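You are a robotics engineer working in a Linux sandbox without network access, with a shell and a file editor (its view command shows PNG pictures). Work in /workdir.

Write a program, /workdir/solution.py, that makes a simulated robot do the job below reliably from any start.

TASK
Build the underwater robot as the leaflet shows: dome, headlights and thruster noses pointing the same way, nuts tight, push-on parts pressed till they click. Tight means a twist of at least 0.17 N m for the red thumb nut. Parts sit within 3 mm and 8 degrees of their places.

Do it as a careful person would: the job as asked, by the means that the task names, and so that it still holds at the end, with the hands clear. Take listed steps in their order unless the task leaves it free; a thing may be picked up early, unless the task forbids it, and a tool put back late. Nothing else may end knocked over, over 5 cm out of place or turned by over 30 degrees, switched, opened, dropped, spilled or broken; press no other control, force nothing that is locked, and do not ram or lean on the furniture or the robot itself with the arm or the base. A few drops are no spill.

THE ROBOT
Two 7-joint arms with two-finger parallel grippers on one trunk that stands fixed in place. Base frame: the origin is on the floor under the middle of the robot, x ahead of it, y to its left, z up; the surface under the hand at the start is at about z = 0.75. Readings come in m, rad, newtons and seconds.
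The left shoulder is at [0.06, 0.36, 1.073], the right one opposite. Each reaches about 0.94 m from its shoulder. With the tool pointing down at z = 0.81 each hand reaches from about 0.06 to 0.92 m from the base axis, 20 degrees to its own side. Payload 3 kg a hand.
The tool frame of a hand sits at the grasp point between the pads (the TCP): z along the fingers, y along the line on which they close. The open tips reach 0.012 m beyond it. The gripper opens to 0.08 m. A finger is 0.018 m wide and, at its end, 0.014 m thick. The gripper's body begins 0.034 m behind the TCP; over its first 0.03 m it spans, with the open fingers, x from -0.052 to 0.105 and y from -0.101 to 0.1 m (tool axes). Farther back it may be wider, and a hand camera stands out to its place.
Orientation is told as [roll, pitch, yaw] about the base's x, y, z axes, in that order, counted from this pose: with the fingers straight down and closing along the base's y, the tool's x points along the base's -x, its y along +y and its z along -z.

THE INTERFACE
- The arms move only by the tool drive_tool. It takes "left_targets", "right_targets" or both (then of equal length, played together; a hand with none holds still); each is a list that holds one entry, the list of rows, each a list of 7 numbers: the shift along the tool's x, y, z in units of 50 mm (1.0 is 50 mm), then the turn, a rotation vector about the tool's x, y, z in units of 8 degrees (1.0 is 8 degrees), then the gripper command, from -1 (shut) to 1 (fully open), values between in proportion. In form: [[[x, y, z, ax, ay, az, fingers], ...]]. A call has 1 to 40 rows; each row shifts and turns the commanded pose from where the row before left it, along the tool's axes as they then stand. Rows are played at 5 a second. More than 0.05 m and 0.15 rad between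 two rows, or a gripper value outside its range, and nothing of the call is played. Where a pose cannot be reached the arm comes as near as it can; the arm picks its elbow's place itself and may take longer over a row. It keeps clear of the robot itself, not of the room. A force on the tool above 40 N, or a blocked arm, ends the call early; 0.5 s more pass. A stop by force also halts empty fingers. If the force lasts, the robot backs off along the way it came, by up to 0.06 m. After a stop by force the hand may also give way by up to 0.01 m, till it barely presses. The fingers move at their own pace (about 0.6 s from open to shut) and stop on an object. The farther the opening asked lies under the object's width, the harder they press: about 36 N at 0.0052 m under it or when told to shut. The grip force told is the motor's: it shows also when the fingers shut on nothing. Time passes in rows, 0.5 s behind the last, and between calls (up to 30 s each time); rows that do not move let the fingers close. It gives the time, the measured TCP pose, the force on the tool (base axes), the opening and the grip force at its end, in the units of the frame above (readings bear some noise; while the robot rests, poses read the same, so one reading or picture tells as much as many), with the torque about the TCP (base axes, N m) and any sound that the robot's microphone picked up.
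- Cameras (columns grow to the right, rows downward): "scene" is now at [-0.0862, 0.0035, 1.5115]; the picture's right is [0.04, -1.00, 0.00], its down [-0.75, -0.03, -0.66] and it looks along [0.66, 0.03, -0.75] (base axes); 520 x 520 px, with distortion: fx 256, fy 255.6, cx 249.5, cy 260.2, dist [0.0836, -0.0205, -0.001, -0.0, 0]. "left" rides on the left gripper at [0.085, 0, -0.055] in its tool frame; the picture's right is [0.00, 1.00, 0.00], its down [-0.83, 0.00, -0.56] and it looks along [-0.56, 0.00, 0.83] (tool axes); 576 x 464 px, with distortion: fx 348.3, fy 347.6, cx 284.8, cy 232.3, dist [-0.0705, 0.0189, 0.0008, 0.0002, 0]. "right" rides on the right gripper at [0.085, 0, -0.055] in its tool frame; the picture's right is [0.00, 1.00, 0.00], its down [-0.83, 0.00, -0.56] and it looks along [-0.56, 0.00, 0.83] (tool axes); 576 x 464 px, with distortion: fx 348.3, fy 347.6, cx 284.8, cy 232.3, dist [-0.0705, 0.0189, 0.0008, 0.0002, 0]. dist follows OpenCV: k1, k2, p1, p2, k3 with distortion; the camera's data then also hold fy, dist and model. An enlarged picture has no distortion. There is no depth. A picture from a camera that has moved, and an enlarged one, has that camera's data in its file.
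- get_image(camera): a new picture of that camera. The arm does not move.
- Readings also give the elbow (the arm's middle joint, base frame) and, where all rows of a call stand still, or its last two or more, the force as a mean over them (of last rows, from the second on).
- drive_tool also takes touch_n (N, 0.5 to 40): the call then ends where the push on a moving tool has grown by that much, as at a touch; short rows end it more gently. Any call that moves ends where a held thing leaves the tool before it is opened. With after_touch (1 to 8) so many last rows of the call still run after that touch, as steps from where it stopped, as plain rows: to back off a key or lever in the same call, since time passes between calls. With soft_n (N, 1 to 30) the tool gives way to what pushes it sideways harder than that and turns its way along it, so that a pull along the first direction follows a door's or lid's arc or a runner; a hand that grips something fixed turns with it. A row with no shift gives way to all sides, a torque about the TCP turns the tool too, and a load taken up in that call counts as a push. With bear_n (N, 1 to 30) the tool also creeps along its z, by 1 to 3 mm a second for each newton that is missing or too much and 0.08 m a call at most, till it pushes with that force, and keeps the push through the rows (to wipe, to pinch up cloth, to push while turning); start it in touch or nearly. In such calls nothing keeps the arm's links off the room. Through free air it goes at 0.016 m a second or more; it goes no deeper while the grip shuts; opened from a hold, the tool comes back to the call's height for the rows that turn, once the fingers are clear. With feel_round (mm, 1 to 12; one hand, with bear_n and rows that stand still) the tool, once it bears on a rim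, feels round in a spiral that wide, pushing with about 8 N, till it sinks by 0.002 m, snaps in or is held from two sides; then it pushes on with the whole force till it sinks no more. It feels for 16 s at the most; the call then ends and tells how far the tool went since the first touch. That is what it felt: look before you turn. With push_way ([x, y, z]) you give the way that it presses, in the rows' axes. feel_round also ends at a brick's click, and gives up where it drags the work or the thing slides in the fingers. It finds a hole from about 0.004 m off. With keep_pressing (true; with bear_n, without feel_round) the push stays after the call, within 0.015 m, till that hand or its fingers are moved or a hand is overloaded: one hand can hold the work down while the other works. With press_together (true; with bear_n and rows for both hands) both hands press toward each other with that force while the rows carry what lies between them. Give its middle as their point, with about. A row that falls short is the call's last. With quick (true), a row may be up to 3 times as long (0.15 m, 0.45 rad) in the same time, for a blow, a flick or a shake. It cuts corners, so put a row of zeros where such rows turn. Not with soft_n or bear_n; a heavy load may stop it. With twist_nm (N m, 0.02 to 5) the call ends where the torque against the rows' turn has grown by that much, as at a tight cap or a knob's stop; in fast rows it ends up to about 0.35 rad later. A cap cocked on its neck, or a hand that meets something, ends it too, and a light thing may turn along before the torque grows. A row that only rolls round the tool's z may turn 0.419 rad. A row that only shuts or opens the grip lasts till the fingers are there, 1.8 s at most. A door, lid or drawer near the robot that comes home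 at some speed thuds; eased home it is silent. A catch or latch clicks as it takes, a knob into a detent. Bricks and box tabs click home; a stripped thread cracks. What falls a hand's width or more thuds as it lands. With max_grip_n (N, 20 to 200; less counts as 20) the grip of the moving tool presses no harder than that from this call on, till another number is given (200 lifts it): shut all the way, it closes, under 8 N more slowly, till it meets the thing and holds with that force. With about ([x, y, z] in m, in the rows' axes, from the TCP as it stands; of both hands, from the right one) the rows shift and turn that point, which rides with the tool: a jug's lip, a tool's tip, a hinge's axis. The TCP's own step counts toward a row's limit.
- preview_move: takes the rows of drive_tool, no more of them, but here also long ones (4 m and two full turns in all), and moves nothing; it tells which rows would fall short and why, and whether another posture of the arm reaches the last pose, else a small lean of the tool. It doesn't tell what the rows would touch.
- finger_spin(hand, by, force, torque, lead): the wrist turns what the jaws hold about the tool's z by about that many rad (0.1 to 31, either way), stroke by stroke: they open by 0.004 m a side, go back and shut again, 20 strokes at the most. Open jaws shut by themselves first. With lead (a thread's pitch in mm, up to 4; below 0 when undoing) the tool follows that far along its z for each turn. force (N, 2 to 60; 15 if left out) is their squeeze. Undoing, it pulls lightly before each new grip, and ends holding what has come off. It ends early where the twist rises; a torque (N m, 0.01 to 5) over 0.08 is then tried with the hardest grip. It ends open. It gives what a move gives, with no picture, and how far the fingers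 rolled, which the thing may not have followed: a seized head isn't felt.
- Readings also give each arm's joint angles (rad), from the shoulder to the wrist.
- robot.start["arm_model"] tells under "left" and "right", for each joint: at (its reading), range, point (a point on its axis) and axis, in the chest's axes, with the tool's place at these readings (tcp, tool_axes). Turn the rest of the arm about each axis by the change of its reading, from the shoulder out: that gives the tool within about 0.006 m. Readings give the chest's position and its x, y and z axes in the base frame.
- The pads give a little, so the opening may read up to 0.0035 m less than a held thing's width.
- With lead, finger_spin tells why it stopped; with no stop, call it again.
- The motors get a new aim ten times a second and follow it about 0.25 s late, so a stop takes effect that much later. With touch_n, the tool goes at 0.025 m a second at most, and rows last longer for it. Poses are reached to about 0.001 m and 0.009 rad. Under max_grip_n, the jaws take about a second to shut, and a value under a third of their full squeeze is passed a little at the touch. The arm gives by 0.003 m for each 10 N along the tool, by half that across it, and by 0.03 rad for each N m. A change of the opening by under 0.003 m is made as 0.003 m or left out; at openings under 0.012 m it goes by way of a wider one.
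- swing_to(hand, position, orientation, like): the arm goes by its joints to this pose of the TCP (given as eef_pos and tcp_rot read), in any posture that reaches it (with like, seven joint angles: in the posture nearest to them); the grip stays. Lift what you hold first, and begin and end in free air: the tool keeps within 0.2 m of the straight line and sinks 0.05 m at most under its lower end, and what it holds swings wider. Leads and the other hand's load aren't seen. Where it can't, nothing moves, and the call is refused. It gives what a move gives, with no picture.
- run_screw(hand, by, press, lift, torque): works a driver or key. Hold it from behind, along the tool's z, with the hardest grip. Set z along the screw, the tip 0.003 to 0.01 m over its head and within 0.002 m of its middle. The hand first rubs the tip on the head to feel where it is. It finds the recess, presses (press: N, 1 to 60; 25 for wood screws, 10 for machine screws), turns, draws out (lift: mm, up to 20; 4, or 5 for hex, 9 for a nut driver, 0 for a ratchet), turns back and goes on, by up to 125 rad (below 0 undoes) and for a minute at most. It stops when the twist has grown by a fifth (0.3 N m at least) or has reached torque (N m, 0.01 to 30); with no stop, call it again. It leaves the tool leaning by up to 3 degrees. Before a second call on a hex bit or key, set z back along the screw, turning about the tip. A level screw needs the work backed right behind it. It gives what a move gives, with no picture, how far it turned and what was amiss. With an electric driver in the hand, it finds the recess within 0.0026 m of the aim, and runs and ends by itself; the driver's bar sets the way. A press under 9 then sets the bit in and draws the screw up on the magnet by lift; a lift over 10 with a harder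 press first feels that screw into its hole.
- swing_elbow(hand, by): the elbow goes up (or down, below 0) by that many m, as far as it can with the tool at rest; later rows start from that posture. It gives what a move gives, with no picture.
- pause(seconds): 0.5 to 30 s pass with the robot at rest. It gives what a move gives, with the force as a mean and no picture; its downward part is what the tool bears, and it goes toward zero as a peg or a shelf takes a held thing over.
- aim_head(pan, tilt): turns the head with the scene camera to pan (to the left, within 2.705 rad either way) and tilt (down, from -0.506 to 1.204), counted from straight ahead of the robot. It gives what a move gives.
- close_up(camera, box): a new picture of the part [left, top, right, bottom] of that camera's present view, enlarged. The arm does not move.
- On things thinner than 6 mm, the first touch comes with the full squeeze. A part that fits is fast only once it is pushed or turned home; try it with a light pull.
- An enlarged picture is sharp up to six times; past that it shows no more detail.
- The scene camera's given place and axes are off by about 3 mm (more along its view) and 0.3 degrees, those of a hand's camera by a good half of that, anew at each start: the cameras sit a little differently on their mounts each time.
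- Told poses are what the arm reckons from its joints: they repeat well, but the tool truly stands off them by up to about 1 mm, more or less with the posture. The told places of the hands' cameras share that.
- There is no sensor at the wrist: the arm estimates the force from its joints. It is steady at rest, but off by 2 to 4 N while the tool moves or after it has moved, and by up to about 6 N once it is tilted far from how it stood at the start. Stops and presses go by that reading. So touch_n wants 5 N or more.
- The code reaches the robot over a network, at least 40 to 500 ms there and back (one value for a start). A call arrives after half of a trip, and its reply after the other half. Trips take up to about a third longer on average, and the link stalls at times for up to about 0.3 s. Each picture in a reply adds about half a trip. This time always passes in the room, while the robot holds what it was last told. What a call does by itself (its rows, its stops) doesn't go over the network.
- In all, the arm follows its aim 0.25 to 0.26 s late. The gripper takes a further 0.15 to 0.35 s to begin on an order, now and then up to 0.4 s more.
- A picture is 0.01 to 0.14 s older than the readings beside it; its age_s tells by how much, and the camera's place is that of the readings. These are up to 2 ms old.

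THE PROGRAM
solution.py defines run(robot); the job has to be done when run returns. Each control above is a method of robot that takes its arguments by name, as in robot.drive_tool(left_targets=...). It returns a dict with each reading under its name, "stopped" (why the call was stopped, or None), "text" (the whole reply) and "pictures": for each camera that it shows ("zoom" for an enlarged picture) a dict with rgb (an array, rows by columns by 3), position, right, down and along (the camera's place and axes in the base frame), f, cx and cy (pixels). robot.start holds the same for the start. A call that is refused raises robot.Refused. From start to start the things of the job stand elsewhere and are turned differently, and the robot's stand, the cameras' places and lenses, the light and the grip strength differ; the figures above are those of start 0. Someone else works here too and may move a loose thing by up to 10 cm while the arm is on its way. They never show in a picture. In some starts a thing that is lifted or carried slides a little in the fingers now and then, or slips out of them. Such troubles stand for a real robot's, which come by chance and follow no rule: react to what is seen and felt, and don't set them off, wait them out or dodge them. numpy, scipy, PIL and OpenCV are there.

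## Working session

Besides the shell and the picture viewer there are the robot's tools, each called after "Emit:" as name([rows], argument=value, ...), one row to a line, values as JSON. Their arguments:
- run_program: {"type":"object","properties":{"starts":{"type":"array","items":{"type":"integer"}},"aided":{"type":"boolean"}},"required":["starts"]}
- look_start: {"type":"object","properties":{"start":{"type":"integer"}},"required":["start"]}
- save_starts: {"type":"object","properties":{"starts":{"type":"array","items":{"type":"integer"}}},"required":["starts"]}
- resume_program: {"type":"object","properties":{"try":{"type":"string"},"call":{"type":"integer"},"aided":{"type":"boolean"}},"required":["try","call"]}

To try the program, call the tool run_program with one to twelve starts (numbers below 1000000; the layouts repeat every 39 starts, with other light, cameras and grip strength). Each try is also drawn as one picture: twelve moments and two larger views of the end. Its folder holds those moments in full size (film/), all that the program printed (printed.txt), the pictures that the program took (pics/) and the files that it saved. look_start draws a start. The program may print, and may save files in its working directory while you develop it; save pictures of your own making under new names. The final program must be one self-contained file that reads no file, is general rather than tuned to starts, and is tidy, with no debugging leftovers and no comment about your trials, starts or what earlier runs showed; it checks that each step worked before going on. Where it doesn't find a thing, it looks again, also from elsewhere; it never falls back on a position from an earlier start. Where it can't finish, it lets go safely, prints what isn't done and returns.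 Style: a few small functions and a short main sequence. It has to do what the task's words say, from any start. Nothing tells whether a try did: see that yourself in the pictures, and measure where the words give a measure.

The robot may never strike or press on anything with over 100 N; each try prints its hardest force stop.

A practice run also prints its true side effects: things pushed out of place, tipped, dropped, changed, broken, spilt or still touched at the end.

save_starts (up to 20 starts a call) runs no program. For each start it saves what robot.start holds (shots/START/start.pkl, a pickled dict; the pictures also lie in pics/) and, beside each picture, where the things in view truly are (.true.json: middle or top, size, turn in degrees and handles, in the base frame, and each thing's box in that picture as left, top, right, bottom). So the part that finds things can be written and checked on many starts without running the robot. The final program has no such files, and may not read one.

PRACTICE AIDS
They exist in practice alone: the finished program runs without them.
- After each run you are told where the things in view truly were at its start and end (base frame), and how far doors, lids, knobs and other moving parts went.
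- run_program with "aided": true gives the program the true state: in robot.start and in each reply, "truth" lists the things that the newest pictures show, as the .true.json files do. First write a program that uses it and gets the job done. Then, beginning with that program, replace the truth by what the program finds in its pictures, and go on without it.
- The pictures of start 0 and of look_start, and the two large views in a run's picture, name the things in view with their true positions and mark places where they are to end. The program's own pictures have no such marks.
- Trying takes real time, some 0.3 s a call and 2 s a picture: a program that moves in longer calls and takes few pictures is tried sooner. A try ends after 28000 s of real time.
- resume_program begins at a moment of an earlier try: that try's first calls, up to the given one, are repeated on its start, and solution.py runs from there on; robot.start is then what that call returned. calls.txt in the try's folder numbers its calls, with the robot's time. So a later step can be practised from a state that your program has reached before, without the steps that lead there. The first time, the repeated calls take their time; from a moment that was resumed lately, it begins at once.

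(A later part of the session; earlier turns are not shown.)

```bash
cd /workdir; cat src/2_vision.py
```

```text
# ---------------------------------------------------------------- seeing

class View:
    """A picture with its camera's pose T.

    blinds are the (model, pose) pairs of the fingers in it; paint is the table's tint, if known.
    """

    def __init__(self, picture, mount, blinds, paint=None):
        axes = np.c_[picture["right"], picture["down"], picture["along"]]
        self.told = pose(picture["position"], turn_of(axes))
        self.T, self.blinds = self.told @ mount, list(blinds)
        self.focal = np.array([picture["f"], picture.get("fy", picture["f"])])
        self.centre = np.array([picture["cx"], picture["cy"]])
        self.lens = np.array(picture.get("dist", np.zeros(5)), float)
        self.image = cv2.GaussianBlur(picture["rgb"].astype(np.float32), (0, 0), 0.8)
        self.size = np.array(self.image.shape[1::-1])
        self.paint = self.table_tint() if paint is None else paint

    @property
    def eye(self):
        return self.T[:3, 3]

    def pixels(self, points):
        P = apply(inv(self.T), points)
        u = np.clip(P[..., :2] / np.maximum(P[..., 2:], MM), -1.3, 1.3)
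        r2, p = (u * u).sum(-1, keepdims=True), self.lens[[3, 2]]
        u = u * (1 + self.lens[0] * r2 + self.lens[1] * r2 ** 2 + 2 * (u @ p)[..., None]) + p * r2
        return self.centre + self.focal * u

    def ground(self, pixels, z=TABLE):
        """Where the rays through these pixels come down to the height z."""
        u = cv2.undistortPoints(((pixels - self.centre) / self.focal).reshape(-1, 1, 2), np.eye(3), self.lens)[:, 0]
        rays = np.c_[u, np.ones(len(u))] @ self.T[:3, :3].T
        return self.eye + rays * (z - self.eye[2]) / np.minimum(rays[:, 2:], -0.01)

    def sample(self, image, pixels, mode=cv2.INTER_LINEAR):
        return cv2.remap(image, pixels.astype(np.float32), None, mode)

    def shows(self, points, others=()):
        """Which points are in the picture and hidden neither by the fingers nor by other things."""
        q = self.pixels(points)
        seen = (q > 3).all(1) & (q < self.size - 4).all(1)
        for model, T in self.blinds + [(thing.model, thing.T) for thing in others]:
            seen[seen] = ~model.hides(apply(inv(T), self.eye), apply(inv(T), points[seen]))
        return seen

    def blank(self, image, model, T, border=1):
        """Marks the pixels of a model as UNKNOWN."""
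        for rings in model.rings:
            hull = cv2.convexHull(self.pixels(apply(T, rings.reshape(-1, 3))).round().astype(np.int32))
            cv2.fillConvexPoly(image, hull, UNKNOWN)
            cv2.polylines(image, [hull], True, UNKNOWN, border)

    def tints(self):
        """Per pixel the logarithms of red/green, blue/green and brightness."""
        log = np.log(self.image + 6)
        return np.dstack([log[..., 0] - log[..., 1], log[..., 2] - log[..., 1], log.max(-1)])

    def table_tint(self):
        grid = np.array(list(product(np.arange(0.56, 0.9, 0.01), np.arange(-0.45, 0.55, 0.01), [TABLE])))
        table = self.sample(self.tints(), self.pixels(grid[self.shows(grid)])[None])[0]
        for _ in range(2):
            table = table[norm((table - np.median(table, 0)) * [1, 1, 0.2], axis=1).argsort()[:len(table) * 3 // 4]]
        return np.median(table, 0)

    @cached_property
    def colours(self):
        red, blue, light = (self.tints() - self.paint).transpose(2, 0, 1)
        tests = [(BLUE, (blue > 0.33) & (red < -0.2)), (GREEN, (red < -0.33) & (blue < 0.05)),
                 (RED, (red > 0.33) & (blue > -0.1)), (ORANGE, red > 0.27), (YELLOW, blue < -0.45),
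                 (DARK, light < -0.62), (GREY, blue - red > 0.095)]
        colours = np.select([test for _, test in tests], [colour for colour, _ in tests], BARE).astype(np.uint8)
        for model, T in self.blinds:
            self.blank(colours, model, T, 5)
        return colours


def edge_offsets(view, points, tangents, reach):
    """Looks across each model edge, up to `reach` to both sides, for the edge in the picture.

    Returns how far off each point is (m), in which direction, and how clear the edge is (0 to 1).
    """
    q = view.pixels(points)
    along = unit(view.pixels(points + 0.1 * MM * tangents) - q)
    across = along[:, ::-1] * [1, -1]
    P = apply(inv(view.T), points)
    scale = P[:, 2] / view.focal[0]
    width = max(2.0, reach / np.median(scale))
    steps = np.arange(-2 * np.ceil(width) - 2, 2 * np.ceil(width) + 3) / 2
    lines = q[:, None] + across[:, None] * steps[:, None]
    profile = np.sqrt(sum(view.sample(view.image, lines + k * along[:, None]) for k in (-1.5, 0, 1.5)) / 3 + 10)
    slope = norm(profile[:, 2:] - profile[:, :-2], axis=-1)
    before, here, after, steps = slope[:, :-2], slope[:, 1:-1], slope[:, 2:], steps[2:-2]
    peaks = np.where((here >= before) & (here > after), here, 0)
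    best = np.arange(len(q)), (np.sqrt(peaks) * np.exp(-0.8 * (steps / width) ** 2)).argmax(1)
    shift = (before - after)[best] / np.minimum((before - 2 * here + after)[best], -1e-6)
    normals = np.c_[across, -(across * P[:, :2]).sum(1) / P[:, 2]] @ view.T[:3, :3].T
    return -(steps[best[1]] + np.clip(shift, -1, 1) / 4) * scale, normals, np.clip(peaks[best] / 0.25, 0, 1) ** 2


def solve(jacobian, misses, weights, softness, now, doubt):
    """One robust least-squares step for parameters that are `now` off their prior, known to `doubt`."""
    step = np.zeros(len(now))
    for _ in range(5):
        w = weights / (1 + ((misses + jacobian @ step) / softness) ** 2) ** 2 / (0.8 * MM) ** 2
        step = -np.linalg.solve(jacobian.T * w @ jacobian + np.diag(doubt ** -2.0),
                                jacobian.T @ (w * misses) + now / doubt ** 2)
    return step


def motion_rows(frame, points, normals):
    """How the points move along their normals with a small shift and turn of this frame."""
    normals = normals @ frame[:3, :3]
    return np.c_[normals, np.cross(apply(inv(frame), points), normals)]


STANDING = np.array([20 * MM, 20 * MM, 1e-6, 1e-6, 1e-6, 0.3])
REACHES = np.array([4, 3, 2, 1.5, 1, 0.7, 0.5]) * MM


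def fit_edges(view, model, T, others=(), doubt=STANDING, axes=None, reaches=REACHES, start=None):
    """Moves a model from T, as far as `doubt` allows in `axes`, till its edges lie on the picture's.

    Returns the pose and the share of the edges that the picture confirms.
    """
    axes = pose(apply(T, model.centre)) if axes is None else axes
    local, x = inv(axes) @ T, np.zeros(6) if start is None else np.array(start, float)
    for k, reach in enumerate(reaches):
        moved = axes @ pose(x[:3], x[3:])
        T = moved @ local
        if k % 3 == 0:
            i = model.outline(apply(inv(T), view.eye))
            i = i[view.shows(apply(T, model.points[i]), others)]
            if len(i) < 20:
                return T, 0.0
        points = apply(T, model.points[i])
        misses, normals, clear = edge_offsets(view, points, model.tangents[i] @ T[:3, :3].T, reach)
        pixel = norm(points.mean(0) - view.eye) / view.focal[0]
        rows = motion_rows(pose(moved[:3, 3], turn_of(axes)), points, normals)
        x += solve(rows, misses, clear, max(0.5 * reach, 0.7 * pixel), x, doubt)
    return axes @ pose(x[:3], x[3:]) @ local, np.mean(clear * (abs(misses) < 0.2 * MM + pixel))


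def fit_mount(views, thing, others):
    """The error of a hand camera's told pose, from pictures of one thing with the wrist turned."""
    x, T0, model = np.zeros(12), thing.T, thing.model
    doubt = np.r_[[1.5 * MM] * 3, [0.003] * 3, STANDING]
    for reach in REACHES:
        T, found = T0 @ pose(x[6:9], x[9:]), []
        for view in views:
            view.T = view.told @ pose(x[:3], x[3:6])
            i = model.outline(apply(inv(T), view.eye))
            i = i[view.shows(apply(T, model.points[i]), others)]
            points = apply(T, model.points[i])
            misses, normals, clear = edge_offsets(view, points, model.tangents[i] @ T[:3, :3].T, reach)
            found.append(np.c_[-motion_rows(view.T, points, normals), motion_rows(T, points, normals), misses, clear])
        found = np.vstack(found)
        x += solve(found[:, :12], found[:, 12], found[:, 13], max(0.5 * reach, 0.4 * MM), x, doubt)
    return pose(x[:3], x[3:6]), T0 @ pose(x[6:9], x[9:])


def agreement():
    """Reward for seeing a colour (column) where a model has a colour (row)."""
    table = 2 * np.eye(11) - 1
    for a, b in [(DARK, GREY), (BLUE, DARK), (GREEN, DARK), (RED, ORANGE), (RED, DARK)]:
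        table[a, b] = table[b, a] = -0.2
    table[SHINY] = table[:, UNKNOWN] = 0
    table[ROTOR] = np.arange(11) == ORANGE
    return table


AGREEMENT = agreement()


def match_colours(view, colours, kind, T, anchors=None, least=0.7):
    """Scores (up to 1) a part at T against the colours, or shifted so that it covers each anchor.

    The score drops when under `least` of the part shows.  Returns the best score and its pose.
    """
    model, n = kind.model, 40 if kind.model.radius > 0.1 else 22
    eye, middle = apply(inv(T), view.eye), apply(T, model.centre)
    u = unit(np.cross(model.centre - eye, [0.6, 0.8, 0]))
    grid = np.linspace(-1.2, 1.2, n) * model.radius
    spots = (model.centre + grid[:, None, None] * u + grid[:, None] * unit(np.cross(model.centre - eye, u))).reshape(-1, 3)
    solids = model.cast(eye, spots - eye)[1]
    used = cv2.dilate((solids >= 0).reshape(n, n).astype(np.uint8), np.ones((5, 5))).ravel() > 0
    solids, q = solids[used], view.pixels(apply(T, spots[used]))
    labels = model.colours[solids]
    rewards = AGREEMENT[labels]
    rewards[solids < 0] = 0.3 * (np.arange(11) == BARE) - 1.0 * (np.arange(11) == kind.colour)
    rewards /= np.sqrt(np.bincount(solids + 1)[solids + 1])[:, None]
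    main = q[labels == kind.colour] if (labels == kind.colour).any() else q
    shifts = np.zeros((1, 2)) if anchors is None else anchors - main.mean(0)
    seen = view.sample(colours, q + shifts[:, None], cv2.INTER_NEAREST)
    full = rewards.max(1)
    scores = rewards[np.arange(len(q)), seen].sum(1) / np.maximum((seen != UNKNOWN) @ full, least * full.sum())
    best = scores.argmax()
    return scores[best], pose(view.ground(view.pixels(middle) + shifts[best], middle[2])[0] - middle) @ T


def search(view, colours, kind, near, rest=np.eye(4)):
    """Likely poses of this kind of part at places that pass the test `near`; rest is how it lies."""
    size = kind.model.radius
    mask = cv2.morphologyEx((colours == kind.colour).astype(np.uint8), cv2.MORPH_OPEN, np.ones((3, 3)))
    count, blobs, stats, middles = cv2.connectedComponentsWithStats(cv2.dilate(mask, np.ones((5, 5))))
    period = 2 * np.pi / (max(kind.sides, 1) if rest[2, 2] > 0.9 else 1)
    yaws = np.arange(0, period, 0.13 if size > 0.1 else 0.26)
    centre, found = apply(rest, kind.model.centre), []
    for blob in range(1, count):
        at = view.ground(middles[blob], TABLE + centre[2])[0]
        span = size * view.focal[0] / norm(at - view.eye)
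        if not near(at) or stats[blob, cv2.CC_STAT_AREA] < 0.3 * span ** 2:
            continue
        step = int(np.clip(span / 7, 1, 6))
        x, y, w, h = stats[blob, :4]
        filled = cv2.dilate((blobs[y:y + h, x:x + w] == blob).astype(np.uint8), np.ones((int(span) // 2 + 1,) * 2))
        anchors = np.argwhere(filled[::step, ::step])[:, ::-1] * step + [x, y]
        anchors = anchors[norm(anchors - middles[blob], axis=1).argsort()[:900 if max(w, h) > 2 * span else 150]]
        tries = [match_colours(view, colours, kind, flat(*at, yaw) @ pose(-centre) @ rest, anchors)
                 for yaw in (yaws if kind.sides or rest[2, 2] < 0.9 else [0])]
        found += sorted(tries, key=lambda t: -t[0])[:3]
    return [T for score, T in sorted(found, key=lambda t: -t[0])[:6] if score > 0.25]


def colours_without(view, things):
    colours = view.colours.copy()
    for thing in things:
        view.blank(colours, thing.model, thing.T, 3)
    return colours


def measure(view, kind, T, others, least=0.7):
    """Fits a part that stands at about T, also turned where that is hard to tell; returns score and pose."""
    colours, reaches = colours_without(view, others), np.r_[kind.model.radius / 12, REACHES]
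    best, doubt = (0, T), STANDING * [1, 1, 1, 1, 1, 1 if kind.sides or T[2, 2] < 0.9 else 1e-6]
    for turn in {THRUSTER: (0, 180), GUARD: (0, 20, 40)}.get(kind, (0,)):
        fitted, edges = fit_edges(view, kind.model, T @ flat(yaw=np.radians(turn)), others, doubt, reaches=reaches)
        score = 0.7 * match_colours(view, colours, kind, fitted, least=least)[0] + 0.3 * edges
        best = max(best, (score, fitted), key=lambda t: t[0])
    return best


def detect(views, kind, others):
    """The best-fitting part of this kind that is none of the others, or None."""
    best = 0.55, None
    for view in views:
        def near(at):
            distances = [norm(other.eye - at) for other in views if other.shows(at[None])[0]]
            return norm(view.eye - at) < min(distances, default=0) + 0.03 and 0.5 < at[0] < 1 and abs(at[1]) < 0.6

        for T in search(view, colours_without(view, others), kind, near):
            best = max(best, measure(view, kind, T, others), key=lambda t: t[0])
    return None if best[1] is None else Thing(kind, best[1])


def table_outline(views):
    """The outline of the bare table top that the views show."""
    grid = np.dstack(np.meshgrid(np.arange(0.4, 1, 0.005), np.arange(-0.55, 0.55, 0.005), TABLE))
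    bare = sum(view.sample(view.colours, view.pixels(grid), cv2.INTER_NEAREST) == BARE for view in views) > 0
    _, blobs, stats, _ = cv2.connectedComponentsWithStats(cv2.erode(bare.astype(np.uint8), np.ones((5, 5))))
    return cv2.convexHull(grid[blobs == 1 + stats[1:, cv2.CC_STAT_AREA].argmax(), :2].astype(np.float32))
```

```bash
cd /workdir; cat src/3_arm.py src/4_plan.py
```

```text
# ---------------------------------------------------------------- the arms

OPEN, CAMERA = 0.08, np.array([0.085, 0, -0.055])


def raised(T, by):
    return flat(z=by) @ T


def backed(T, by):
    """The tool's pose T, drawn back along the fingers."""
    return T @ flat(z=-by)


def looking_down(x, y, height, heading):
    """The tool's pose that has its camera look straight down on (x, y)."""
    return flat(x, y, TABLE + height, heading) @ pose(turn=(0, 0.595, 0)) @ DOWN @ pose(-CAMERA)


class Arm:
    """One arm with its gripper and camera.  T is the tool's pose as last read, aim as last commanded."""

    def __init__(self, robot, side):
        self.robot, self.side, self.sign = robot, side, 1 if side == "left" else -1
        self.shoulder = np.add(robot.start["chest position"], robot.start["arm_model"][side]["point"][0])
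        self.home = flat(0.43, 0.45 * self.sign, 1.08) @ DOWN
        self.posture = [0.1 * self.sign, -0.3, 0.1 * self.sign, 2.4, 0, 1.0, 0.2 * self.sign]
        self.mount, self.paint, self.opening = np.eye(4), None, OPEN
        self.read(robot.start)

    def read(self, reply):
        turn = Rotation.from_euler("xyz", reply[self.side + "_tcp_rot"]).as_rotvec()
        self.T = self.aim = pose(reply[self.side + "_eef_pos"], turn) @ DOWN
        self.gap, self.force = reply[self.side + "_finger_gap"], np.array(reply[self.side + "_contact_force"])
        self.text = reply["text"]
        self.stopped = reply["stopped"] or ("out of reach" if "out of reach" in self.text else None)

    def call(self, control, **arguments):
        try:
            reply = getattr(self.robot, control)(**arguments)
        except self.robot.Refused as refusal:
            raise Trouble(f"{control} was refused: {refusal}")
        self.read(reply)
        return reply

    def wrist(self, T):
        """Where the forearm ends when the tool is at T."""
        flange = backed(T, 0.207)[:3, 3]
        inward = self.shoulder - flange
        return flange + 0.088 * unit(inward - (inward @ T[:3, 2]) * T[:3, 2])

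    def heading(self, T):
        """The hand's heading at T, counted without passing the wrist's stop, and its offset from mid-range."""
        x, y, _ = T[:3, 3] - self.shoulder
        middle = np.arctan2(y, x) - self.sign * np.pi / 4
        offset = wrap(yaw_of(T @ DOWN) - middle)
        return middle + offset, offset

    def reaches(self, T, slack=4 * MM):
        return norm(self.wrist(T) - self.shoulder) < 0.7194 - slack and abs(self.heading(T)[1]) < 2.7

    def line(self, A, B, pace=1.0):
        """Poses from A to B, one for each row."""
        ends = []
        for T in (A, B):
            heading = self.heading(T)[0]
            ends.append(np.r_[T[:3, 3], turn_of(T @ DOWN @ flat(yaw=-heading)), heading])
        way = ends[1] - ends[0]
        rows = max(norm(way[:3]) / 0.045, (norm(way[3:6]) + abs(way[6])) / 0.135, 1e-6) / pace
        return [pose(p[:3], p[3:6]) @ flat(yaw=p[6]) @ DOWN for p in np.linspace(*ends, int(np.ceil(rows)) + 1)[1:]]

    def drive(self, poses, **options):
        """Plays one row for each pose; tells whether the last was reached without a stop."""
        steps = [inv(A) @ B for A, B in zip([self.aim] + poses, poses)]
        rows = [np.r_[S[:3, 3] / 0.05, turn_of(S) / np.radians(8), 2 * self.opening / OPEN - 1].tolist() for S in steps]
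        for i in range(0, len(rows), 40):
            self.call("drive_tool", **{self.side + "_targets": [rows[i:i + 40]]}, **options)
            if self.stopped:
                return False
        self.aim = self.T if "bear_n" in options else poses[-1]
        return True

    def move(self, *goals, pace=1.0, **options):
        return self.drive([T for A, B in zip((self.aim,) + goals, goals) for T in self.line(A, B, pace)], **options)

    def unwind(self):
        """Goes home by the joints, to the posture that the arm had at the start."""
        self.call("swing_to", hand=self.side, position=self.home[:3, 3].tolist(), orientation=[0, 0, 0], like=self.posture)

    def grip(self, opening):
        self.opening = min(opening, OPEN)
        self.drive([self.aim])

    def settle(self):
        """Lets the arm come to rest, and learns half of how far it stays from its aim."""
        aim = self.aim
        self.call("pause", seconds=0.6)
        miss = inv(aim) @ self.T
        self.aim = aim @ pose(miss[:3, 3] / 2, turn_of(miss) / 2)

    def look(self):
        self.settle()
        picture = self.robot.get_image(camera=self.side)["pictures"][self.side]
        view = View(picture, self.mount, [(fingers(round(self.gap / MM)), self.T)], self.paint)
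        self.paint = view.paint
        return view


# ---------------------------------------------------------------- planning

HOVER = 0.05
Move = namedtuple("Move", "cost arm grasp target")


def hand_boxes(opening):
    """The hand as boxes in the tool's frame: lowest and highest corners."""
    w = opening / MM / 2
    boxes = [(-21, 21, -102, 102, -34), (-33, 33, -102, 102, -50), (-52, 0, -17, 17, -44), (70, 105, -14, 14, -47),
             (0, 105, -16, 16, -60), (-55, 55, -55, 55, -105)]
    for inner, outer, front in [(w, w + 15, 12), (w, w + 21, -7), (w, w + 27, -14)]:
        boxes += [(-10, 10, inner, outer, front), (-10, 10, -outer, -inner, front)]
    x0, x1, y0, y1, front = np.array(boxes).T * MM
    return np.c_[x0, y0, front * 0 - 0.25], np.c_[x1, y1, front]


def hand_corners(T, opening):
    low, high = hand_boxes(opening)
    return apply(T, np.vstack([np.c_[x[:, 0], y[:, 1], high[:, 2]] for x in (low, high) for y in (low, high)]))


def clearance(T, opening, points):
    """The least distance of the points from the hand at T, or on its way there along the fingers."""
    low, high = hand_boxes(opening)
    points = apply(inv(T), points)
    points = points[(abs(points[:, :2]) < 0.125).all(1) & (points[:, 2] < 0.03)][:, None]
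    return norm(np.maximum(0, np.maximum(low - points, points - high)), axis=-1).min(initial=0.02)


@lru_cache
def grasps_of(kind):
    return [grasp for grasp in kind.grasps if clearance(grasp.T, grasp.width + 8 * MM, kind.model.cloud) > 1.5 * MM]


def cloud_of(things):
    return np.vstack([thing.cloud for thing in things] + [np.zeros((1, 3))])


def hand_cost(arm, T, opening, points, need):
    """How awkward it is for the hand to be at T among the points; infinite with under `need` to spare."""
    if not (arm.reaches(T) and arm.reaches(raised(T, HOVER))):
        return np.inf
    corners, wrist = hand_corners(T, opening), arm.wrist(T)
    behind = corners[:, 0] - max(0.885, T[0, 3] + 0.045) - 0.3 * (corners[:, 2] - TABLE)
    under = points[norm(points[:, :2] - wrist[:2], axis=1) < 0.15, 2].max(initial=TABLE)
    if corners[:, 2].min() < TABLE + 2 * MM or behind.max() > 0 or wrist[2] - under < 0.07:
        return np.inf
    room = clearance(T, opening, points)
    return np.inf if room < need else max(0, 12 * MM / room - 1) + 0.1 * arm.heading(T)[1] ** 2


def ways_to_take(arms, thing, others, most_tilt=np.pi):
    """The grasps with which the thing can be picked up, as moves without a target, best first."""
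    points, ways = cloud_of(others), []
    points = points[norm(points - thing.middle, axis=1) < 0.4]
    for arm, grasp in product(arms, grasps_of(thing.kind)):
        if grasp.tilt <= most_tilt:
            cost = hand_cost(arm, thing.T @ grasp.T, grasp.width + 8 * MM, points, 2 * MM)
            ways.append(Move(cost + 5 * grasp.tilt + 0.3 * grasp.rank, arm, grasp, None))
    return sorted((way for way in ways if way.cost < np.inf), key=lambda way: way.cost)


def best_move(ways, targets, others):
    """Of these ways to take a thing, the best that can also put it at one of the targets, or None."""
    points, best, known = cloud_of(others), Move(np.inf, None, None, None), {}
    points = points[norm(points - targets[0][:3, 3], axis=1) < 0.4]
    for way, target in product(ways, targets):
        if way.cost >= best.cost:
            break
        T = target @ way.grasp.T
        key = way.arm, way.grasp.width, (T * 2000).round().astype(int).tobytes()
        if key not in known:
            known[key] = hand_cost(way.arm, T, way.grasp.width + 4 * MM, points, 0.8 * MM)
        if way.cost + known[key] < best.cost:
            best = way._replace(cost=way.cost + known[key], target=target)
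    return best if best.arm else None


def turned(T, sides):
    """The poses that look like T to a part with so many sides."""
    return [T @ flat(yaw=2 * np.pi * k / (sides or 24)) for k in range(sides or 24)]


def gap_to_frame(points, site):
    """How far the points lie from the outline of the frame at this site, seen from above."""
    return norm(np.maximum(0, abs(apply(inv(site), points)[..., :2]) - [0.11, 0.068]), axis=-1)
```

```bash
cd /workdir; cat src/5_bench.py src/6_steps.py
```

```text
# ---------------------------------------------------------------- knowing the bench

class Bench:
    """The two arms and what is known of the table and the parts."""

    def __init__(self, robot):
        self.arms = [Arm(robot, "right"), Arm(robot, "left")]
        self.things, self.outline, self.site, self.given_up = [], None, None, 0

    def the(self, kind):
        return next(thing for thing in self.things if thing.kind is kind)

    def others(self, *things):
        return [thing for thing in self.things if thing not in things]

    def loose(self, kind=None):
        return [t for t in self.things if t.base is None and (t.kind is kind or kind is None and t.kind is not FRAME)]

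    def missing(self):
        return [kind for kind in KINDS for _ in range(kind.count - sum(thing.kind is kind for thing in self.things))]

    def held(self, arm):
        return next((thing for thing in self.things if thing.base is arm), None)


def travel(bench, arm, goal):
    """Goes up, across and down to the goal, clear of everything, with the other arm out of the way."""
    for other in bench.arms:
        if other is not arm and apart(other.T, other.home) > 0.02:
            fly(bench, other, other.home)
            other.unwind()
    fly(bench, arm, goal)


def fly(bench, arm, goal):
    held = bench.held(arm)
    points = cloud_of(bench.others(held))
    load = apply(held.seat, held.model.cloud[::5]) if held else np.zeros((1, 3))
    height = TABLE
    for T in [arm.T] + arm.line(arm.T, goal):
        top = points[norm(points[:, :2] - T[:2, 3], axis=1) < 0.14, 2].max(initial=TABLE)
        lowest = min(hand_corners(T, OPEN)[:, 2].min(), apply(T, load)[:, 2].min(), arm.wrist(T)[2] - 0.1)
        height = max(height, top + 0.015 + T[2, 3] - lowest)
    way = [raised(T, max(0, height - T[2, 3])) for T in (arm.aim, goal)]
    if not arm.move(way[0], way[0], way[1], way[1], goal):
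        raise Trouble(f"the {arm.side} arm was stopped on its way: {arm.stopped}")


def overview(bench, x=0.74, shift=0.0):
    views = []
    for arm, ys in zip(bench.arms, [(-0.02, -0.24), (0.17, 0.38)]):
        for y in ys:
            arm.opening = OPEN
            travel(bench, arm, looking_down(x, y + shift, 0.42, np.pi))
            views.append(arm.look())
    return views


def find_parts(bench, views):
    for kind in bench.missing():
        thing = detect(views, kind, bench.things)
        bench.things += [thing] if thing else []


def calibrate(bench, arm):
    """Finds how the camera sits on the hand, from looking at the frame with the wrist turned three ways."""
    frame, views = bench.the(FRAME), []
    x, y, _ = arm.shoulder + unit(frame.middle - arm.shoulder) * min(0.74, norm(frame.middle - arm.shoulder) - 0.1)
    for heading in (1.7, 0.3, -1.1):
        travel(bench, arm, flat(x, y, TABLE + 0.19, -arm.sign * heading) @ DOWN)
        views.append(arm.look())
    arm.mount, frame.T = fit_mount(views, frame, bench.others(frame))


def survey(bench):
    """Looks over the table, from other places if need be, till every part is known."""
    for x, shift in [(0.74, 0), (0.66, 0.08), (0.8, -0.08)]:
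        if len(bench.missing()) > bench.given_up:
            views = overview(bench, x, shift)
            bench.outline = table_outline(views) if bench.outline is None else bench.outline
            find_parts(bench, views)
    if len(bench.missing()) > bench.given_up:
        bench.given_up = len(bench.missing())
        raise Trouble("not found: " + ", ".join(kind.name for kind in bench.missing()))


def check_loose(bench, view, wanted):
    """Measures the loose parts that the view shows well; forgets those that are no longer there."""
    for thing in bench.loose() + [bench.the(FRAME)]:
        others = bench.others(thing)
        clear = unit(view.eye - thing.middle)[2] > 0.6 and view.shows(thing.cloud[::7], others).mean() > 0.85
        if thing is wanted or clear and thing.kind is not FRAME:
            score, T = measure(view, thing.kind, thing.T, others, least=0.2)
            if score > 0.45:
                thing.T = T
            elif thing.kind is not FRAME:
                bench.things.remove(thing)
    if len(bench.missing()) > bench.given_up:
        raise Trouble(f"a {bench.missing()[0].name} is not where it was")


# ---------------------------------------------------------------- taking and putting

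TRIES = 14
FIRM = np.array([0.3 * MM, 0.7 * MM, 0.2 * MM, 1e-6, 1e-6, 0.02])
SLID = np.array([4 * MM, 0.7 * MM, 4 * MM, 1e-6, 0.15, 0.02])


def take(bench, thing, move):
    """Looks at the thing from close by and grips it."""
    arm, grasp = move.arm, move.grasp
    planned = thing.T @ grasp.T
    arm.opening = min(grasp.width + 8 * MM, OPEN)
    travel(bench, arm, backed(planned, HOVER))
    check_loose(bench, arm.look(), thing)
    T = thing.T @ grasp.T
    if apart(T, planned) > 8 * MM or norm(turn_of(inv(T) @ planned)) > 0.15:
        raise Trouble(f"the {thing.kind.name} stands otherwise than it seemed")
    if not (arm.move(backed(T, HOVER - 5 * MM), backed(T, 35 * MM)) and arm.move(T, touch_n=8)):
        raise Trouble(f"the fingers met something beside the {thing.kind.name}")
    arm.grip(0)
    if not -4 * MM < arm.gap - grasp.width < 2 * MM:
        arm.grip(grasp.width + 8 * MM)
        raise Trouble(f"the {thing.kind.name} is not between the fingers")
    thing.attach(arm)


def let_go(arm, thing, base=None):
    thing.attach(base)
    arm.grip(arm.gap + 5 * MM)
    arm.move(backed(arm.aim, 20 * MM), pace=0.2)
    arm.move(backed(arm.aim, HOVER - 20 * MM))


def measure_held(bench, arm, thing, view):
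    """Measures how the thing sits in the fingers; it is taken to have slid only where that shows clearly."""
    (firm, share), (slid, better) = [fit_edges(view, thing.model, thing.T, bench.others(thing), doubt, arm.T)
                                     for doubt in (FIRM, SLID)]
    thing.T = slid if better > share + 0.06 else firm


def put_down(bench, thing, move):
    arm = move.arm
    travel(bench, arm, raised(move.target, 15 * MM) @ inv(thing.seat))
    measure_held(bench, arm, thing, arm.look())
    arm.move(raised(move.target, -1.0 * MM) @ inv(thing.seat), pace=0.05, touch_n=7)
    thing.T = move.target
    let_go(arm, thing)
    check_loose(bench, arm.look(), thing)


def free_spots(bench, thing):
    """Places on the table where the thing is out of the way and easy to take again, best first."""
    x, y = np.meshgrid(np.arange(0.5, 0.86, 0.01), np.arange(-0.6, 0.6, 0.01))
    spots, size = np.c_[x.ravel(), y.ravel(), np.full(x.size, TABLE)], norm(thing.model.cloud[:, :2], axis=1).max()
    edge = np.array([cv2.pointPolygonTest(bench.outline, spot[:2], True) for spot in spots])
    room = KDTree(cloud_of(bench.others(thing))[:, :2]).query(spots[:, :2])[0] - size
    site = np.min([gap_to_frame(spots, T) for T in (bench.the(FRAME).T, bench.site)], 0) - size
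    stretch = np.min([norm(spots[:, :2] - arm.shoulder[:2], axis=1) for arm in bench.arms], 0)
    cost = norm(spots - thing.T[:3, 3], axis=1) - 6 * np.minimum(room, 0.03) - 3 * np.minimum(site, 0.06)
    good = (edge > size + 0.015) & (room > 0.012) & (site > 0.035) & (stretch < 0.77)
    return spots[good][cost[good].argsort()]


def move_aside(bench, thing):
    """Carries the thing to a free spot."""
    others = bench.others(thing)
    ways = ways_to_take(bench.arms, thing, others)
    for spot in free_spots(bench, thing)[:200:4]:
        yaws = [yaw_of(thing.T)] if thing.kind.sides != 1 else [-np.pi / 2, -np.pi / 2 - 0.5, -np.pi / 2 + 0.5]
        move = best_move(ways, [flat(*spot, yaw) for yaw in yaws], others)
        if move:
            take(bench, thing, move)
            return put_down(bench, thing, move)
    raise Trouble(f"there is no way to move the {thing.kind.name} aside")


# ---------------------------------------------------------------- the frame

def in_the_way(bench, site):
    """The loose parts that stand on the frame's way to the site, or too close to it to be taken."""
    way = [pose((bench.the(FRAME).T - site)[:3, 3] * share) @ site for share in (0.3, 0.6)]
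    return [thing for thing in bench.loose()
            if gap_to_frame(thing.cloud[::5], site).min() < 0.035
            or min(gap_to_frame(thing.cloud[::5], T).min() for T in way) < 0.008]


def choose_site(bench):
    """A pose for the frame where the hands reach every seat, with the fewest parts to move first."""
    frame, sites = bench.the(FRAME), []
    for x, y, yaw in product(np.arange(0.55, 0.75, 0.01), np.arange(-0.14, 0.15, 0.01), (-1.75, -1.57, -1.4)):
        site = flat(x, y, TABLE, yaw)
        corners = apply(site, np.c_[rect(0.22, 0.136), np.zeros(4)])
        seats = apply(site, np.c_[rect(0.16, 0.09), np.zeros(4)])
        stretch = [norm(seats[:, :2] - arm.shoulder[:2], axis=1).max() for arm in bench.arms]
        if max(stretch) < 0.79 and min(cv2.pointPolygonTest(bench.outline, c[:2], True) for c in corners) > 0.005:
            sites.append((len(in_the_way(bench, site)) + 2 * apart(site, frame.T) + abs(yaw + 1.57), site))
    if not sites:
        raise Trouble("there is no place within reach for the frame")
    return min(sites, key=lambda s: s[0])[1]


def bring_frame(bench):
    frame = bench.the(FRAME)
    others = bench.others(frame)
    move = best_move(ways_to_take(bench.arms, frame, others, 0), [bench.site], others)
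    if not move:
        raise Trouble("there is no way to move the frame")
    take(bench, frame, move)
    arm, goal = move.arm, bench.site @ inv(frame.seat)
    arm.move(raised(arm.T, 5 * MM), raised(goal, 5 * MM), goal, pace=0.15)
    let_go(arm, frame)
    check_loose(bench, arm.look(), frame)


def prepare(bench):
    """Does the next thing that is needed to have the frame within reach; tells whether it is."""
    if bench.site is None:
        for arm in bench.arms[::-1]:
            calibrate(bench, arm)
        bench.site = choose_site(bench)
    if apart(bench.the(FRAME).T, bench.site) < 6 * MM:
        return True
    hindering = in_the_way(bench, bench.site)
    if hindering:
        move_aside(bench, min(hindering, key=lambda thing: thing.T[0, 3]))
    else:
        bring_frame(bench)
    return False


# ---------------------------------------------------------------- fitting

Seat = namedtuple("Seat", "kind base T depth fastening")


def seats(kind, base, places, z, depth, fastening=None):
    return [Seat(kind, base, flat(x * MM, y * MM, z * MM), depth * MM, fastening) for x, y in places]


def refit_frame(bench, view):
    frame = bench.the(FRAME)
    base = next((thing for thing in bench.things if thing.kind is DECK and thing.base is frame), frame)
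    doubt = np.array([3 * MM, 3 * MM, 1 * MM, 1e-6, 1e-6, 0.03])
    T, share = fit_edges(view, base.model, base.T, bench.others(base), doubt)
    frame.T = T @ inv(base.T) @ frame.T


def line_up(bench, arm, thing, base, seat, height):
    """Brings the held thing exactly over its seat."""
    travel(bench, arm, raised(base.T @ seat, height) @ inv(thing.seat))
    for _ in range(3):
        view = arm.look()
        refit_frame(bench, view)
        measure_held(bench, arm, thing, view)
        goal = raised(base.T @ seat, height) @ inv(thing.seat)
        if apart(goal, arm.T) < 2 * MM:
            return
        arm.move(goal)


def insert(bench, arm, thing, base, seat, T):
    def goal(height):
        return raised(base.T @ T, height) @ inv(thing.seat)

    def left():
        return thing.T[2, 3] - (base.T @ T)[2, 3]

    line_up(bench, arm, thing, base, T, seat.depth + 10 * MM)
    arm.move(goal(seat.depth + 3 * MM), pace=0.1)
    arm.settle()
    arm.move(goal(-2.5 * MM), pace=0.035, touch_n=8)
    NOTE('insert', thing.kind.name, 'left', left() / MM, 'off', (inv(base.T @ T) @ thing.T)[:3, 3] / MM)
    if seat.fastening:
        seat.fastening(arm, thing, left)
    elif left() > 2.5 * MM:
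        arm.drive([arm.aim], bear_n=10, feel_round=3)
        NOTE('felt', left() / MM)


def press_home(arm, thing, left):
    for force in (20, 25, 30):
        arm.drive([arm.aim] * 5, bear_n=force)
        NOTE('pressed', force, left() / MM, arm.force, 'heard' in arm.text)
        if 'heard' in arm.text:
            break


def screw_tight(arm, thing, left):
    thing.attach(None)
    for _ in range(6):
        arm.call("finger_spin", hand=arm.side, by=31, torque=0.25, lead=1.0)
        NOTE('spun', arm.T[2, 3] / MM)
        if "twist" in arm.text or "tight" in arm.text:
            break


def install(bench, seat):
    """Does the next thing that is needed to fill the seat; tells whether it is filled."""
    base = bench.the(seat.base)
    moves = []
    for thing in bench.loose(seat.kind):
        others = bench.others(thing)
        ways = ways_to_take(bench.arms, thing, others, 0.01 if seat.fastening else np.pi)
        moves.append((best_move(ways, turned(base.T @ seat.T, seat.kind.sides), others), thing))
    if not moves:
        return True
    move, thing = min(moves, key=lambda m: m[0].cost if m[0] else np.inf)
    if not move:
        move_aside(bench, thing)
        return False
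    T = inv(base.T) @ move.target
    take(bench, thing, move)
    insert(bench, move.arm, thing, base, seat, T)
    let_go(move.arm, thing, base)
    thing.seat = T
    view = move.arm.look()
    refit_frame(bench, view)
    found, share = fit_edges(view, thing.model, thing.T, bench.others(thing), np.array([2 * MM] * 3 + [0.03] * 3))
    NOTE('verify', thing.kind.name, (inv(thing.T) @ found)[:3, 3] / MM, np.degrees(turn_of(inv(thing.T) @ found)), share)
    return True


LEAFLET = (seats(WEIGHT, FRAME, [(22, 45), (22, -45)], 14, 9) + seats(BATTERY, FRAME, [(-81, 0)], 14, 9, press_home)
           + seats(HEADLIGHT, FRAME, [(76, 45), (76, -45)], 14, 9, press_home) + seats(THRUSTER, FRAME, [(-76, 45), (-76, -45)], 14, 9, press_home)
           + seats(HULL, FRAME, [(12.05, 0)], 14, 9) + seats(DECK, FRAME, [(0, 0)], 76, 13)
           + seats(NUT, DECK, [(-28, 50), (-28, -50)], 4, 9, screw_tight)
           + seats(PROPELLER, DECK, [(22, 45), (22, -45)], 6, 8, press_home)
           + seats(BEACON, DECK, [(-80, 0)], 4, 11, press_home) + seats(GUARD, DECK, [(22, 45), (22, -45)], 4, 6, press_home)
           + seats(FLOAT, DECK, product((80, -80), (44, -44)), 4, 11, press_home))


def achieve(bench, step, *arguments):
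    for _ in range(TRIES):
        try:
            survey(bench)
            if step(bench, *arguments):
                return
        except Trouble as trouble:
            NOTE('TROUBLE', trouble)
            for arm in bench.arms:
                if bench.held(arm):
                    if "left the tool" not in arm.text:
                        raise
                    bench.things.remove(bench.held(arm))
    raise Trouble("too many tries")


def run(robot):
    bench = Bench(robot)
    achieve(bench, prepare)
    for seat in LEAFLET:
        achieve(bench, install, seat)
```

```bash
cd /workdir; cat dev/wrap.py dev/build.py dev/lg.sh dev/off.py dev/mont.py; ls runs; ls runs/017_start1 runs/017_start1/film; ls start0/pics
```

```text
# ================================================================ DEV WRAPPER
import pickle as _pk, base64 as _b64, time as _time, traceback as _tb, json as _json
_log = open('log.txt', 'w'); _N = [0, 0.0]; _truth = {}
def _fmt(a):
    if isinstance(a, (float, np.floating)): return f'{a:.2f}'
    if isinstance(a, np.ndarray): return '[' + ' '.join(f'{v:.2f}' for v in a.ravel()) + ']'
    return str(a)
def NOTE(*a):
    _log.write(f'#{_N[0]} {_N[1]:.0f}s ' + ' '.join(map(_fmt, a)) + '\n'); _log.flush()
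_call = Arm.call
_KEYS = ('clock', 'left_', 'right_', 'chest', 'head pan')
def _call2(self, control, **kw):
    _N[0] += 1
    r = _call(self, control, **kw); _N[1] = r['clock']
    extra = ' | '.join(l for l in r['text'].split('\n') if l and not l.startswith(_KEYS + ('stopped',)) and 'joints allow' not in l)
    o = {k: (len(v[0]) if k.endswith('targets') else v) for k, v in kw.items()}
    NOTE('   .', control, o, self.T[:3, 3] / MM, np.degrees(np.array(r[self.side + '_tcp_rot'])), 'gap', self.gap / MM, 'F', self.force, 'q', np.array(r[self.side + '_joint angles']), 'STOP ' + str(self.stopped).split(';')[0][11:] if self.stopped else '', extra if control != 'get_image' else '')
    if 'truth' in r and r['truth']: _truth['now'] = r['truth']
    return r
Arm.call = _call2
def _state(bench):
    idx = lambda b: None if b is None else (b.side if isinstance(b, Arm) else bench.things.index(b))
    d = {k: v for k, v in vars(bench).items() if k not in ('arms', 'things')}
    d['things'] = [(KINDS.index(t.kind), t.seat, idx(t.base)) for t in bench.things]
    d['arms'] = [(a.mount, a.opening, a.shoulder, a.paint) for a in bench.arms]
    return d
def _restore(bench, d):
    for k, v in d.items():
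        if k not in ('arms', 'things'): setattr(bench, k, v)
    bench.things = [Thing(KINDS[k], T) for k, T, _ in d['things']]
    for t, (_, _, b) in zip(bench.things, d['things']):
        t.base = None if b is None else next(a for a in bench.arms if a.side == b) if isinstance(b, str) else bench.things[b]
    for a, v in zip(bench.arms, d['arms']): a.mount, a.opening, a.shoulder, a.paint = v
_states = {}; _B = [None]; _looks = {}
def _save(tag):
    _states[_N[0]] = (tag, _state(_B[0])); _pk.dump(_states, open('states.pkl', 'wb'))
_look = Arm.look
def _look2(self):
    v = _look(self); _N[0] += 1; NOTE('   look', self.side); _save('look ' + self.side); return v
Arm.look = _look2
def _traced(name, show=None):
    f = globals()[name]
    def g(*a, **k):
        d = [x.kind.name + ('@' + _fmt(x.T[:3, 3] / MM) + _fmt(np.degrees(yaw_of(x.T))) if isinstance(x, Thing) else _fmt(x.T[:2, 3] / MM)) if isinstance(x, (Thing, Seat)) else
             f'{x.arm.side} cost {x.cost:.1f} tilt {np.degrees(x.grasp.tilt):.0f} rank {x.grasp.rank} to {_fmt(x.target[:3, 3] / MM)}' if isinstance(x, Move) else '' for x in a]
        if name in ('install', 'prepare'): _save(name)
        NOTE('>', name, *[x for x in d if x]); return f(*a, **k)
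    globals()[name] = g
for _n in TRACED: _traced(_n)
_fit = fit_edges
def fit_edges(view, model, T, others=(), doubt=STANDING, *a, **k):
    R = _fit(view, model, T, others, doubt, *a, **k)
    if doubt[2] > 1e-5:
        D = inv(T) @ R[0]
        NOTE('   fit', next(kk.name for kk in KINDS if kk.model is model), 'moved', D[:3, 3] / MM, np.degrees(turn_of(D)), 'share', R[1])
    return R
_measure = measure; _chk = check_loose
def check_loose(bench, view, wanted):
    global measure
    def m(view, kind, T, others, *a, **k):
        s, R = _measure(view, kind, T, others, *a, **k)
        if s < 0.6 or apart(T, R) > 3 * MM or kind is wanted.kind: NOTE('   seen', kind.name, R[:3, 3] / MM, 'moved', (R - T)[:3, 3] / MM, np.degrees(wrap(yaw_of(R) - yaw_of(T))), 'score', s)
        return s, R
    measure = m
    try: return _chk(bench, view, wanted)
    finally: measure = _measure
_Bench = Bench.__init__
def _init(self, robot):
    _Bench(self, robot); _B[0] = self
    if RESUME: _restore(self, _pk.loads(_b64.b64decode(RESUME[1]))); _N[0] = RESUME[0]
Bench.__init__ = _init
_run = run
def run(robot):
    t0 = _time.process_time()
    if RESUME and 'arm_model' not in robot.start:
        robot.start['arm_model'] = {s: {'point': [[0.06, y, 0]]} for s, y in (('left', .36), ('right', -.36))}
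    try: (EXPERIMENT if 'EXPERIMENT' in globals() else _run)(robot)
    except Exception: NOTE(_tb.format_exc()); print(_tb.format_exc()[-150:])
    _save('end'); NOTE('cpu', _time.process_time() - t0)
"""build.py [final] [try call] [exp=file] [skip=n]"""
import sys,glob,pickle,base64,re
a=sys.argv[1:]
src=''.join(open(f).read() for f in sorted(glob.glob('/workdir/src/*.py')))
if a==['final']:
    src=''.join(l for l in src.splitlines(True) if not l.strip().startswith('NOTE('))
    open('/workdir/solution.py','w').write(src); sys.exit()
opt=dict(x.split('=') for x in a if '=' in x); a=[x for x in a if '=' not in x]
res='None'
if a:
    st=pickle.load(open(f'/workdir/runs/{a[0]}/states.pkl','rb')); n=int(a[1]); print(st[n][0])
    res=repr((n,base64.b64encode(pickle.dumps(st[n][1])).decode()))
tr=[n for n in 'take put_down move_aside bring_frame install prepare overview calibrate stand_up recover insert'.split() if f'def {n}(' in src]
src+=f'\nRESUME={res}\nTRACED={tr}\n'
if 'skip' in opt: src+=f'LEAFLET=LEAFLET[{opt["skip"]}:]\n'
src+=open('/workdir/dev/wrap.py').read()
if 'exp' in opt: src+=open(opt['exp']).read()
open('/workdir/solution.py','w').write(src)
#!/bin/bash
# lg.sh try [from to] [all]
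f=/workdir/runs/$1*/log.txt; a=${2:-0}; b=${3:-99999}
awk -F'[# ]' -v a=$a -v b=$b '(/^#/ && $2>=a && $2<=b) || (!/^#/ && b==99999)' $f | sed -E 's/^#([0-9]+) [0-9]+s +/\1 /; s/drive_tool//; s/_targets//; s/\.00\b//g' | { if [ -z "$4" ]; then grep -vE '^[0-9]+ (\. |look)'; else grep -v 'pause\|look'; fi; } | cut -c1-${W:-190}
import sys,time,glob,json,pickle; sys.path.insert(0,'/workdir/dev')
from util import load
def NOTE(*a): pass
exec(''.join(open(f).read() for f in sorted(glob.glob('/workdir/src/*.py'))))
np.set_printoptions(precision=2,suppress=True,linewidth=160)
CAMT=np.eye(4); CAMT[:3,:3]=np.c_[[0,1,0],[-.828,0,-.5605],[-.5605,0,.828]]; CAMT[:3,3]=[.085,0,-.055]
def mkview(f,mount=np.eye(4),paint=None,gap=80):
    p=load(f); v=View(p,mount,[],np.zeros(3)); v.blinds=[(fingers(gap),v.told@inv(CAMT))]
    v.paint=v.table_tint() if paint is None else paint; return v
def draw(im,v,model,T,others=(),col=(255,0,255),k=1):
    P=apply(T,model.points[model.outline(apply(inv(T),v.eye))]); P=P[v.shows(P,others)]
    for q in v.pixels(P): cv2.circle(im,tuple(((q+.5)*k-.5).round().astype(int).tolist()),0,col)
import sys,cv2,numpy as np
# mont.py out cols [rot] files...
out,cols=sys.argv[1],int(sys.argv[2]); fs=sys.argv[3:]; rot=False; sc=1.0
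while fs[0]=='rot' or fs[0].startswith('s='):
    if fs[0]=='rot': rot=True
    else: sc=float(fs[0][2:])
    fs=fs[1:]
ims=[]
for f in fs:
    im=cv2.imread(f)
    if rot: im=im[::-1,::-1].copy()
    if sc!=1: im=cv2.resize(im,None,fx=sc,fy=sc,interpolation=cv2.INTER_AREA if sc<1 else cv2.INTER_CUBIC)
    cv2.putText(im,f.split('/')[-1][:-4],(3,12),0,0.42,(0,255,255),1)
    ims.append(im)
h=max(i.shape[0] for i in ims);w=max(i.shape[1] for i in ims)
rows=(len(ims)+cols-1)//cols
M=np.zeros((rows*h,cols*w,3),np.uint8)
for k,i in enumerate(ims): M[k//cols*h:k//cols*h+i.shape[0],k%cols*w:k%cols*w+i.shape[1]]=i
cv2.imwrite(out,M)
002_start1
003_start0
004_start0
005_start0
006_start0
007_start0
008_start1
008_start10
008_start12
008_start14
008_start15
008_start17
008_start19
008_start2
008_start3
008_start5
008_start7
008_start9
009_start2
010_start2
011_start2
012_start2
013_start2
014_start2
015_start2
016_start2
017_start0
017_start1
017_start2
017_start3
017_start4
017_start5
runs/017_start1:
calls.txt
film
film.png
log.txt
pics
printed.txt
solution.py
states.pkl

runs/017_start1/film:
00_0s.png
01_75s.png
02_99s.png
03_141s.png
04_204s.png
05_290s.png
06_361s.png
07_499s.png
08_740s.png
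09_1055s.png
10_1170s.png
11_1358s.png
000_left.json
000_left.png
000_right.json
000_right.png
000_scene.json
000_scene.png
```

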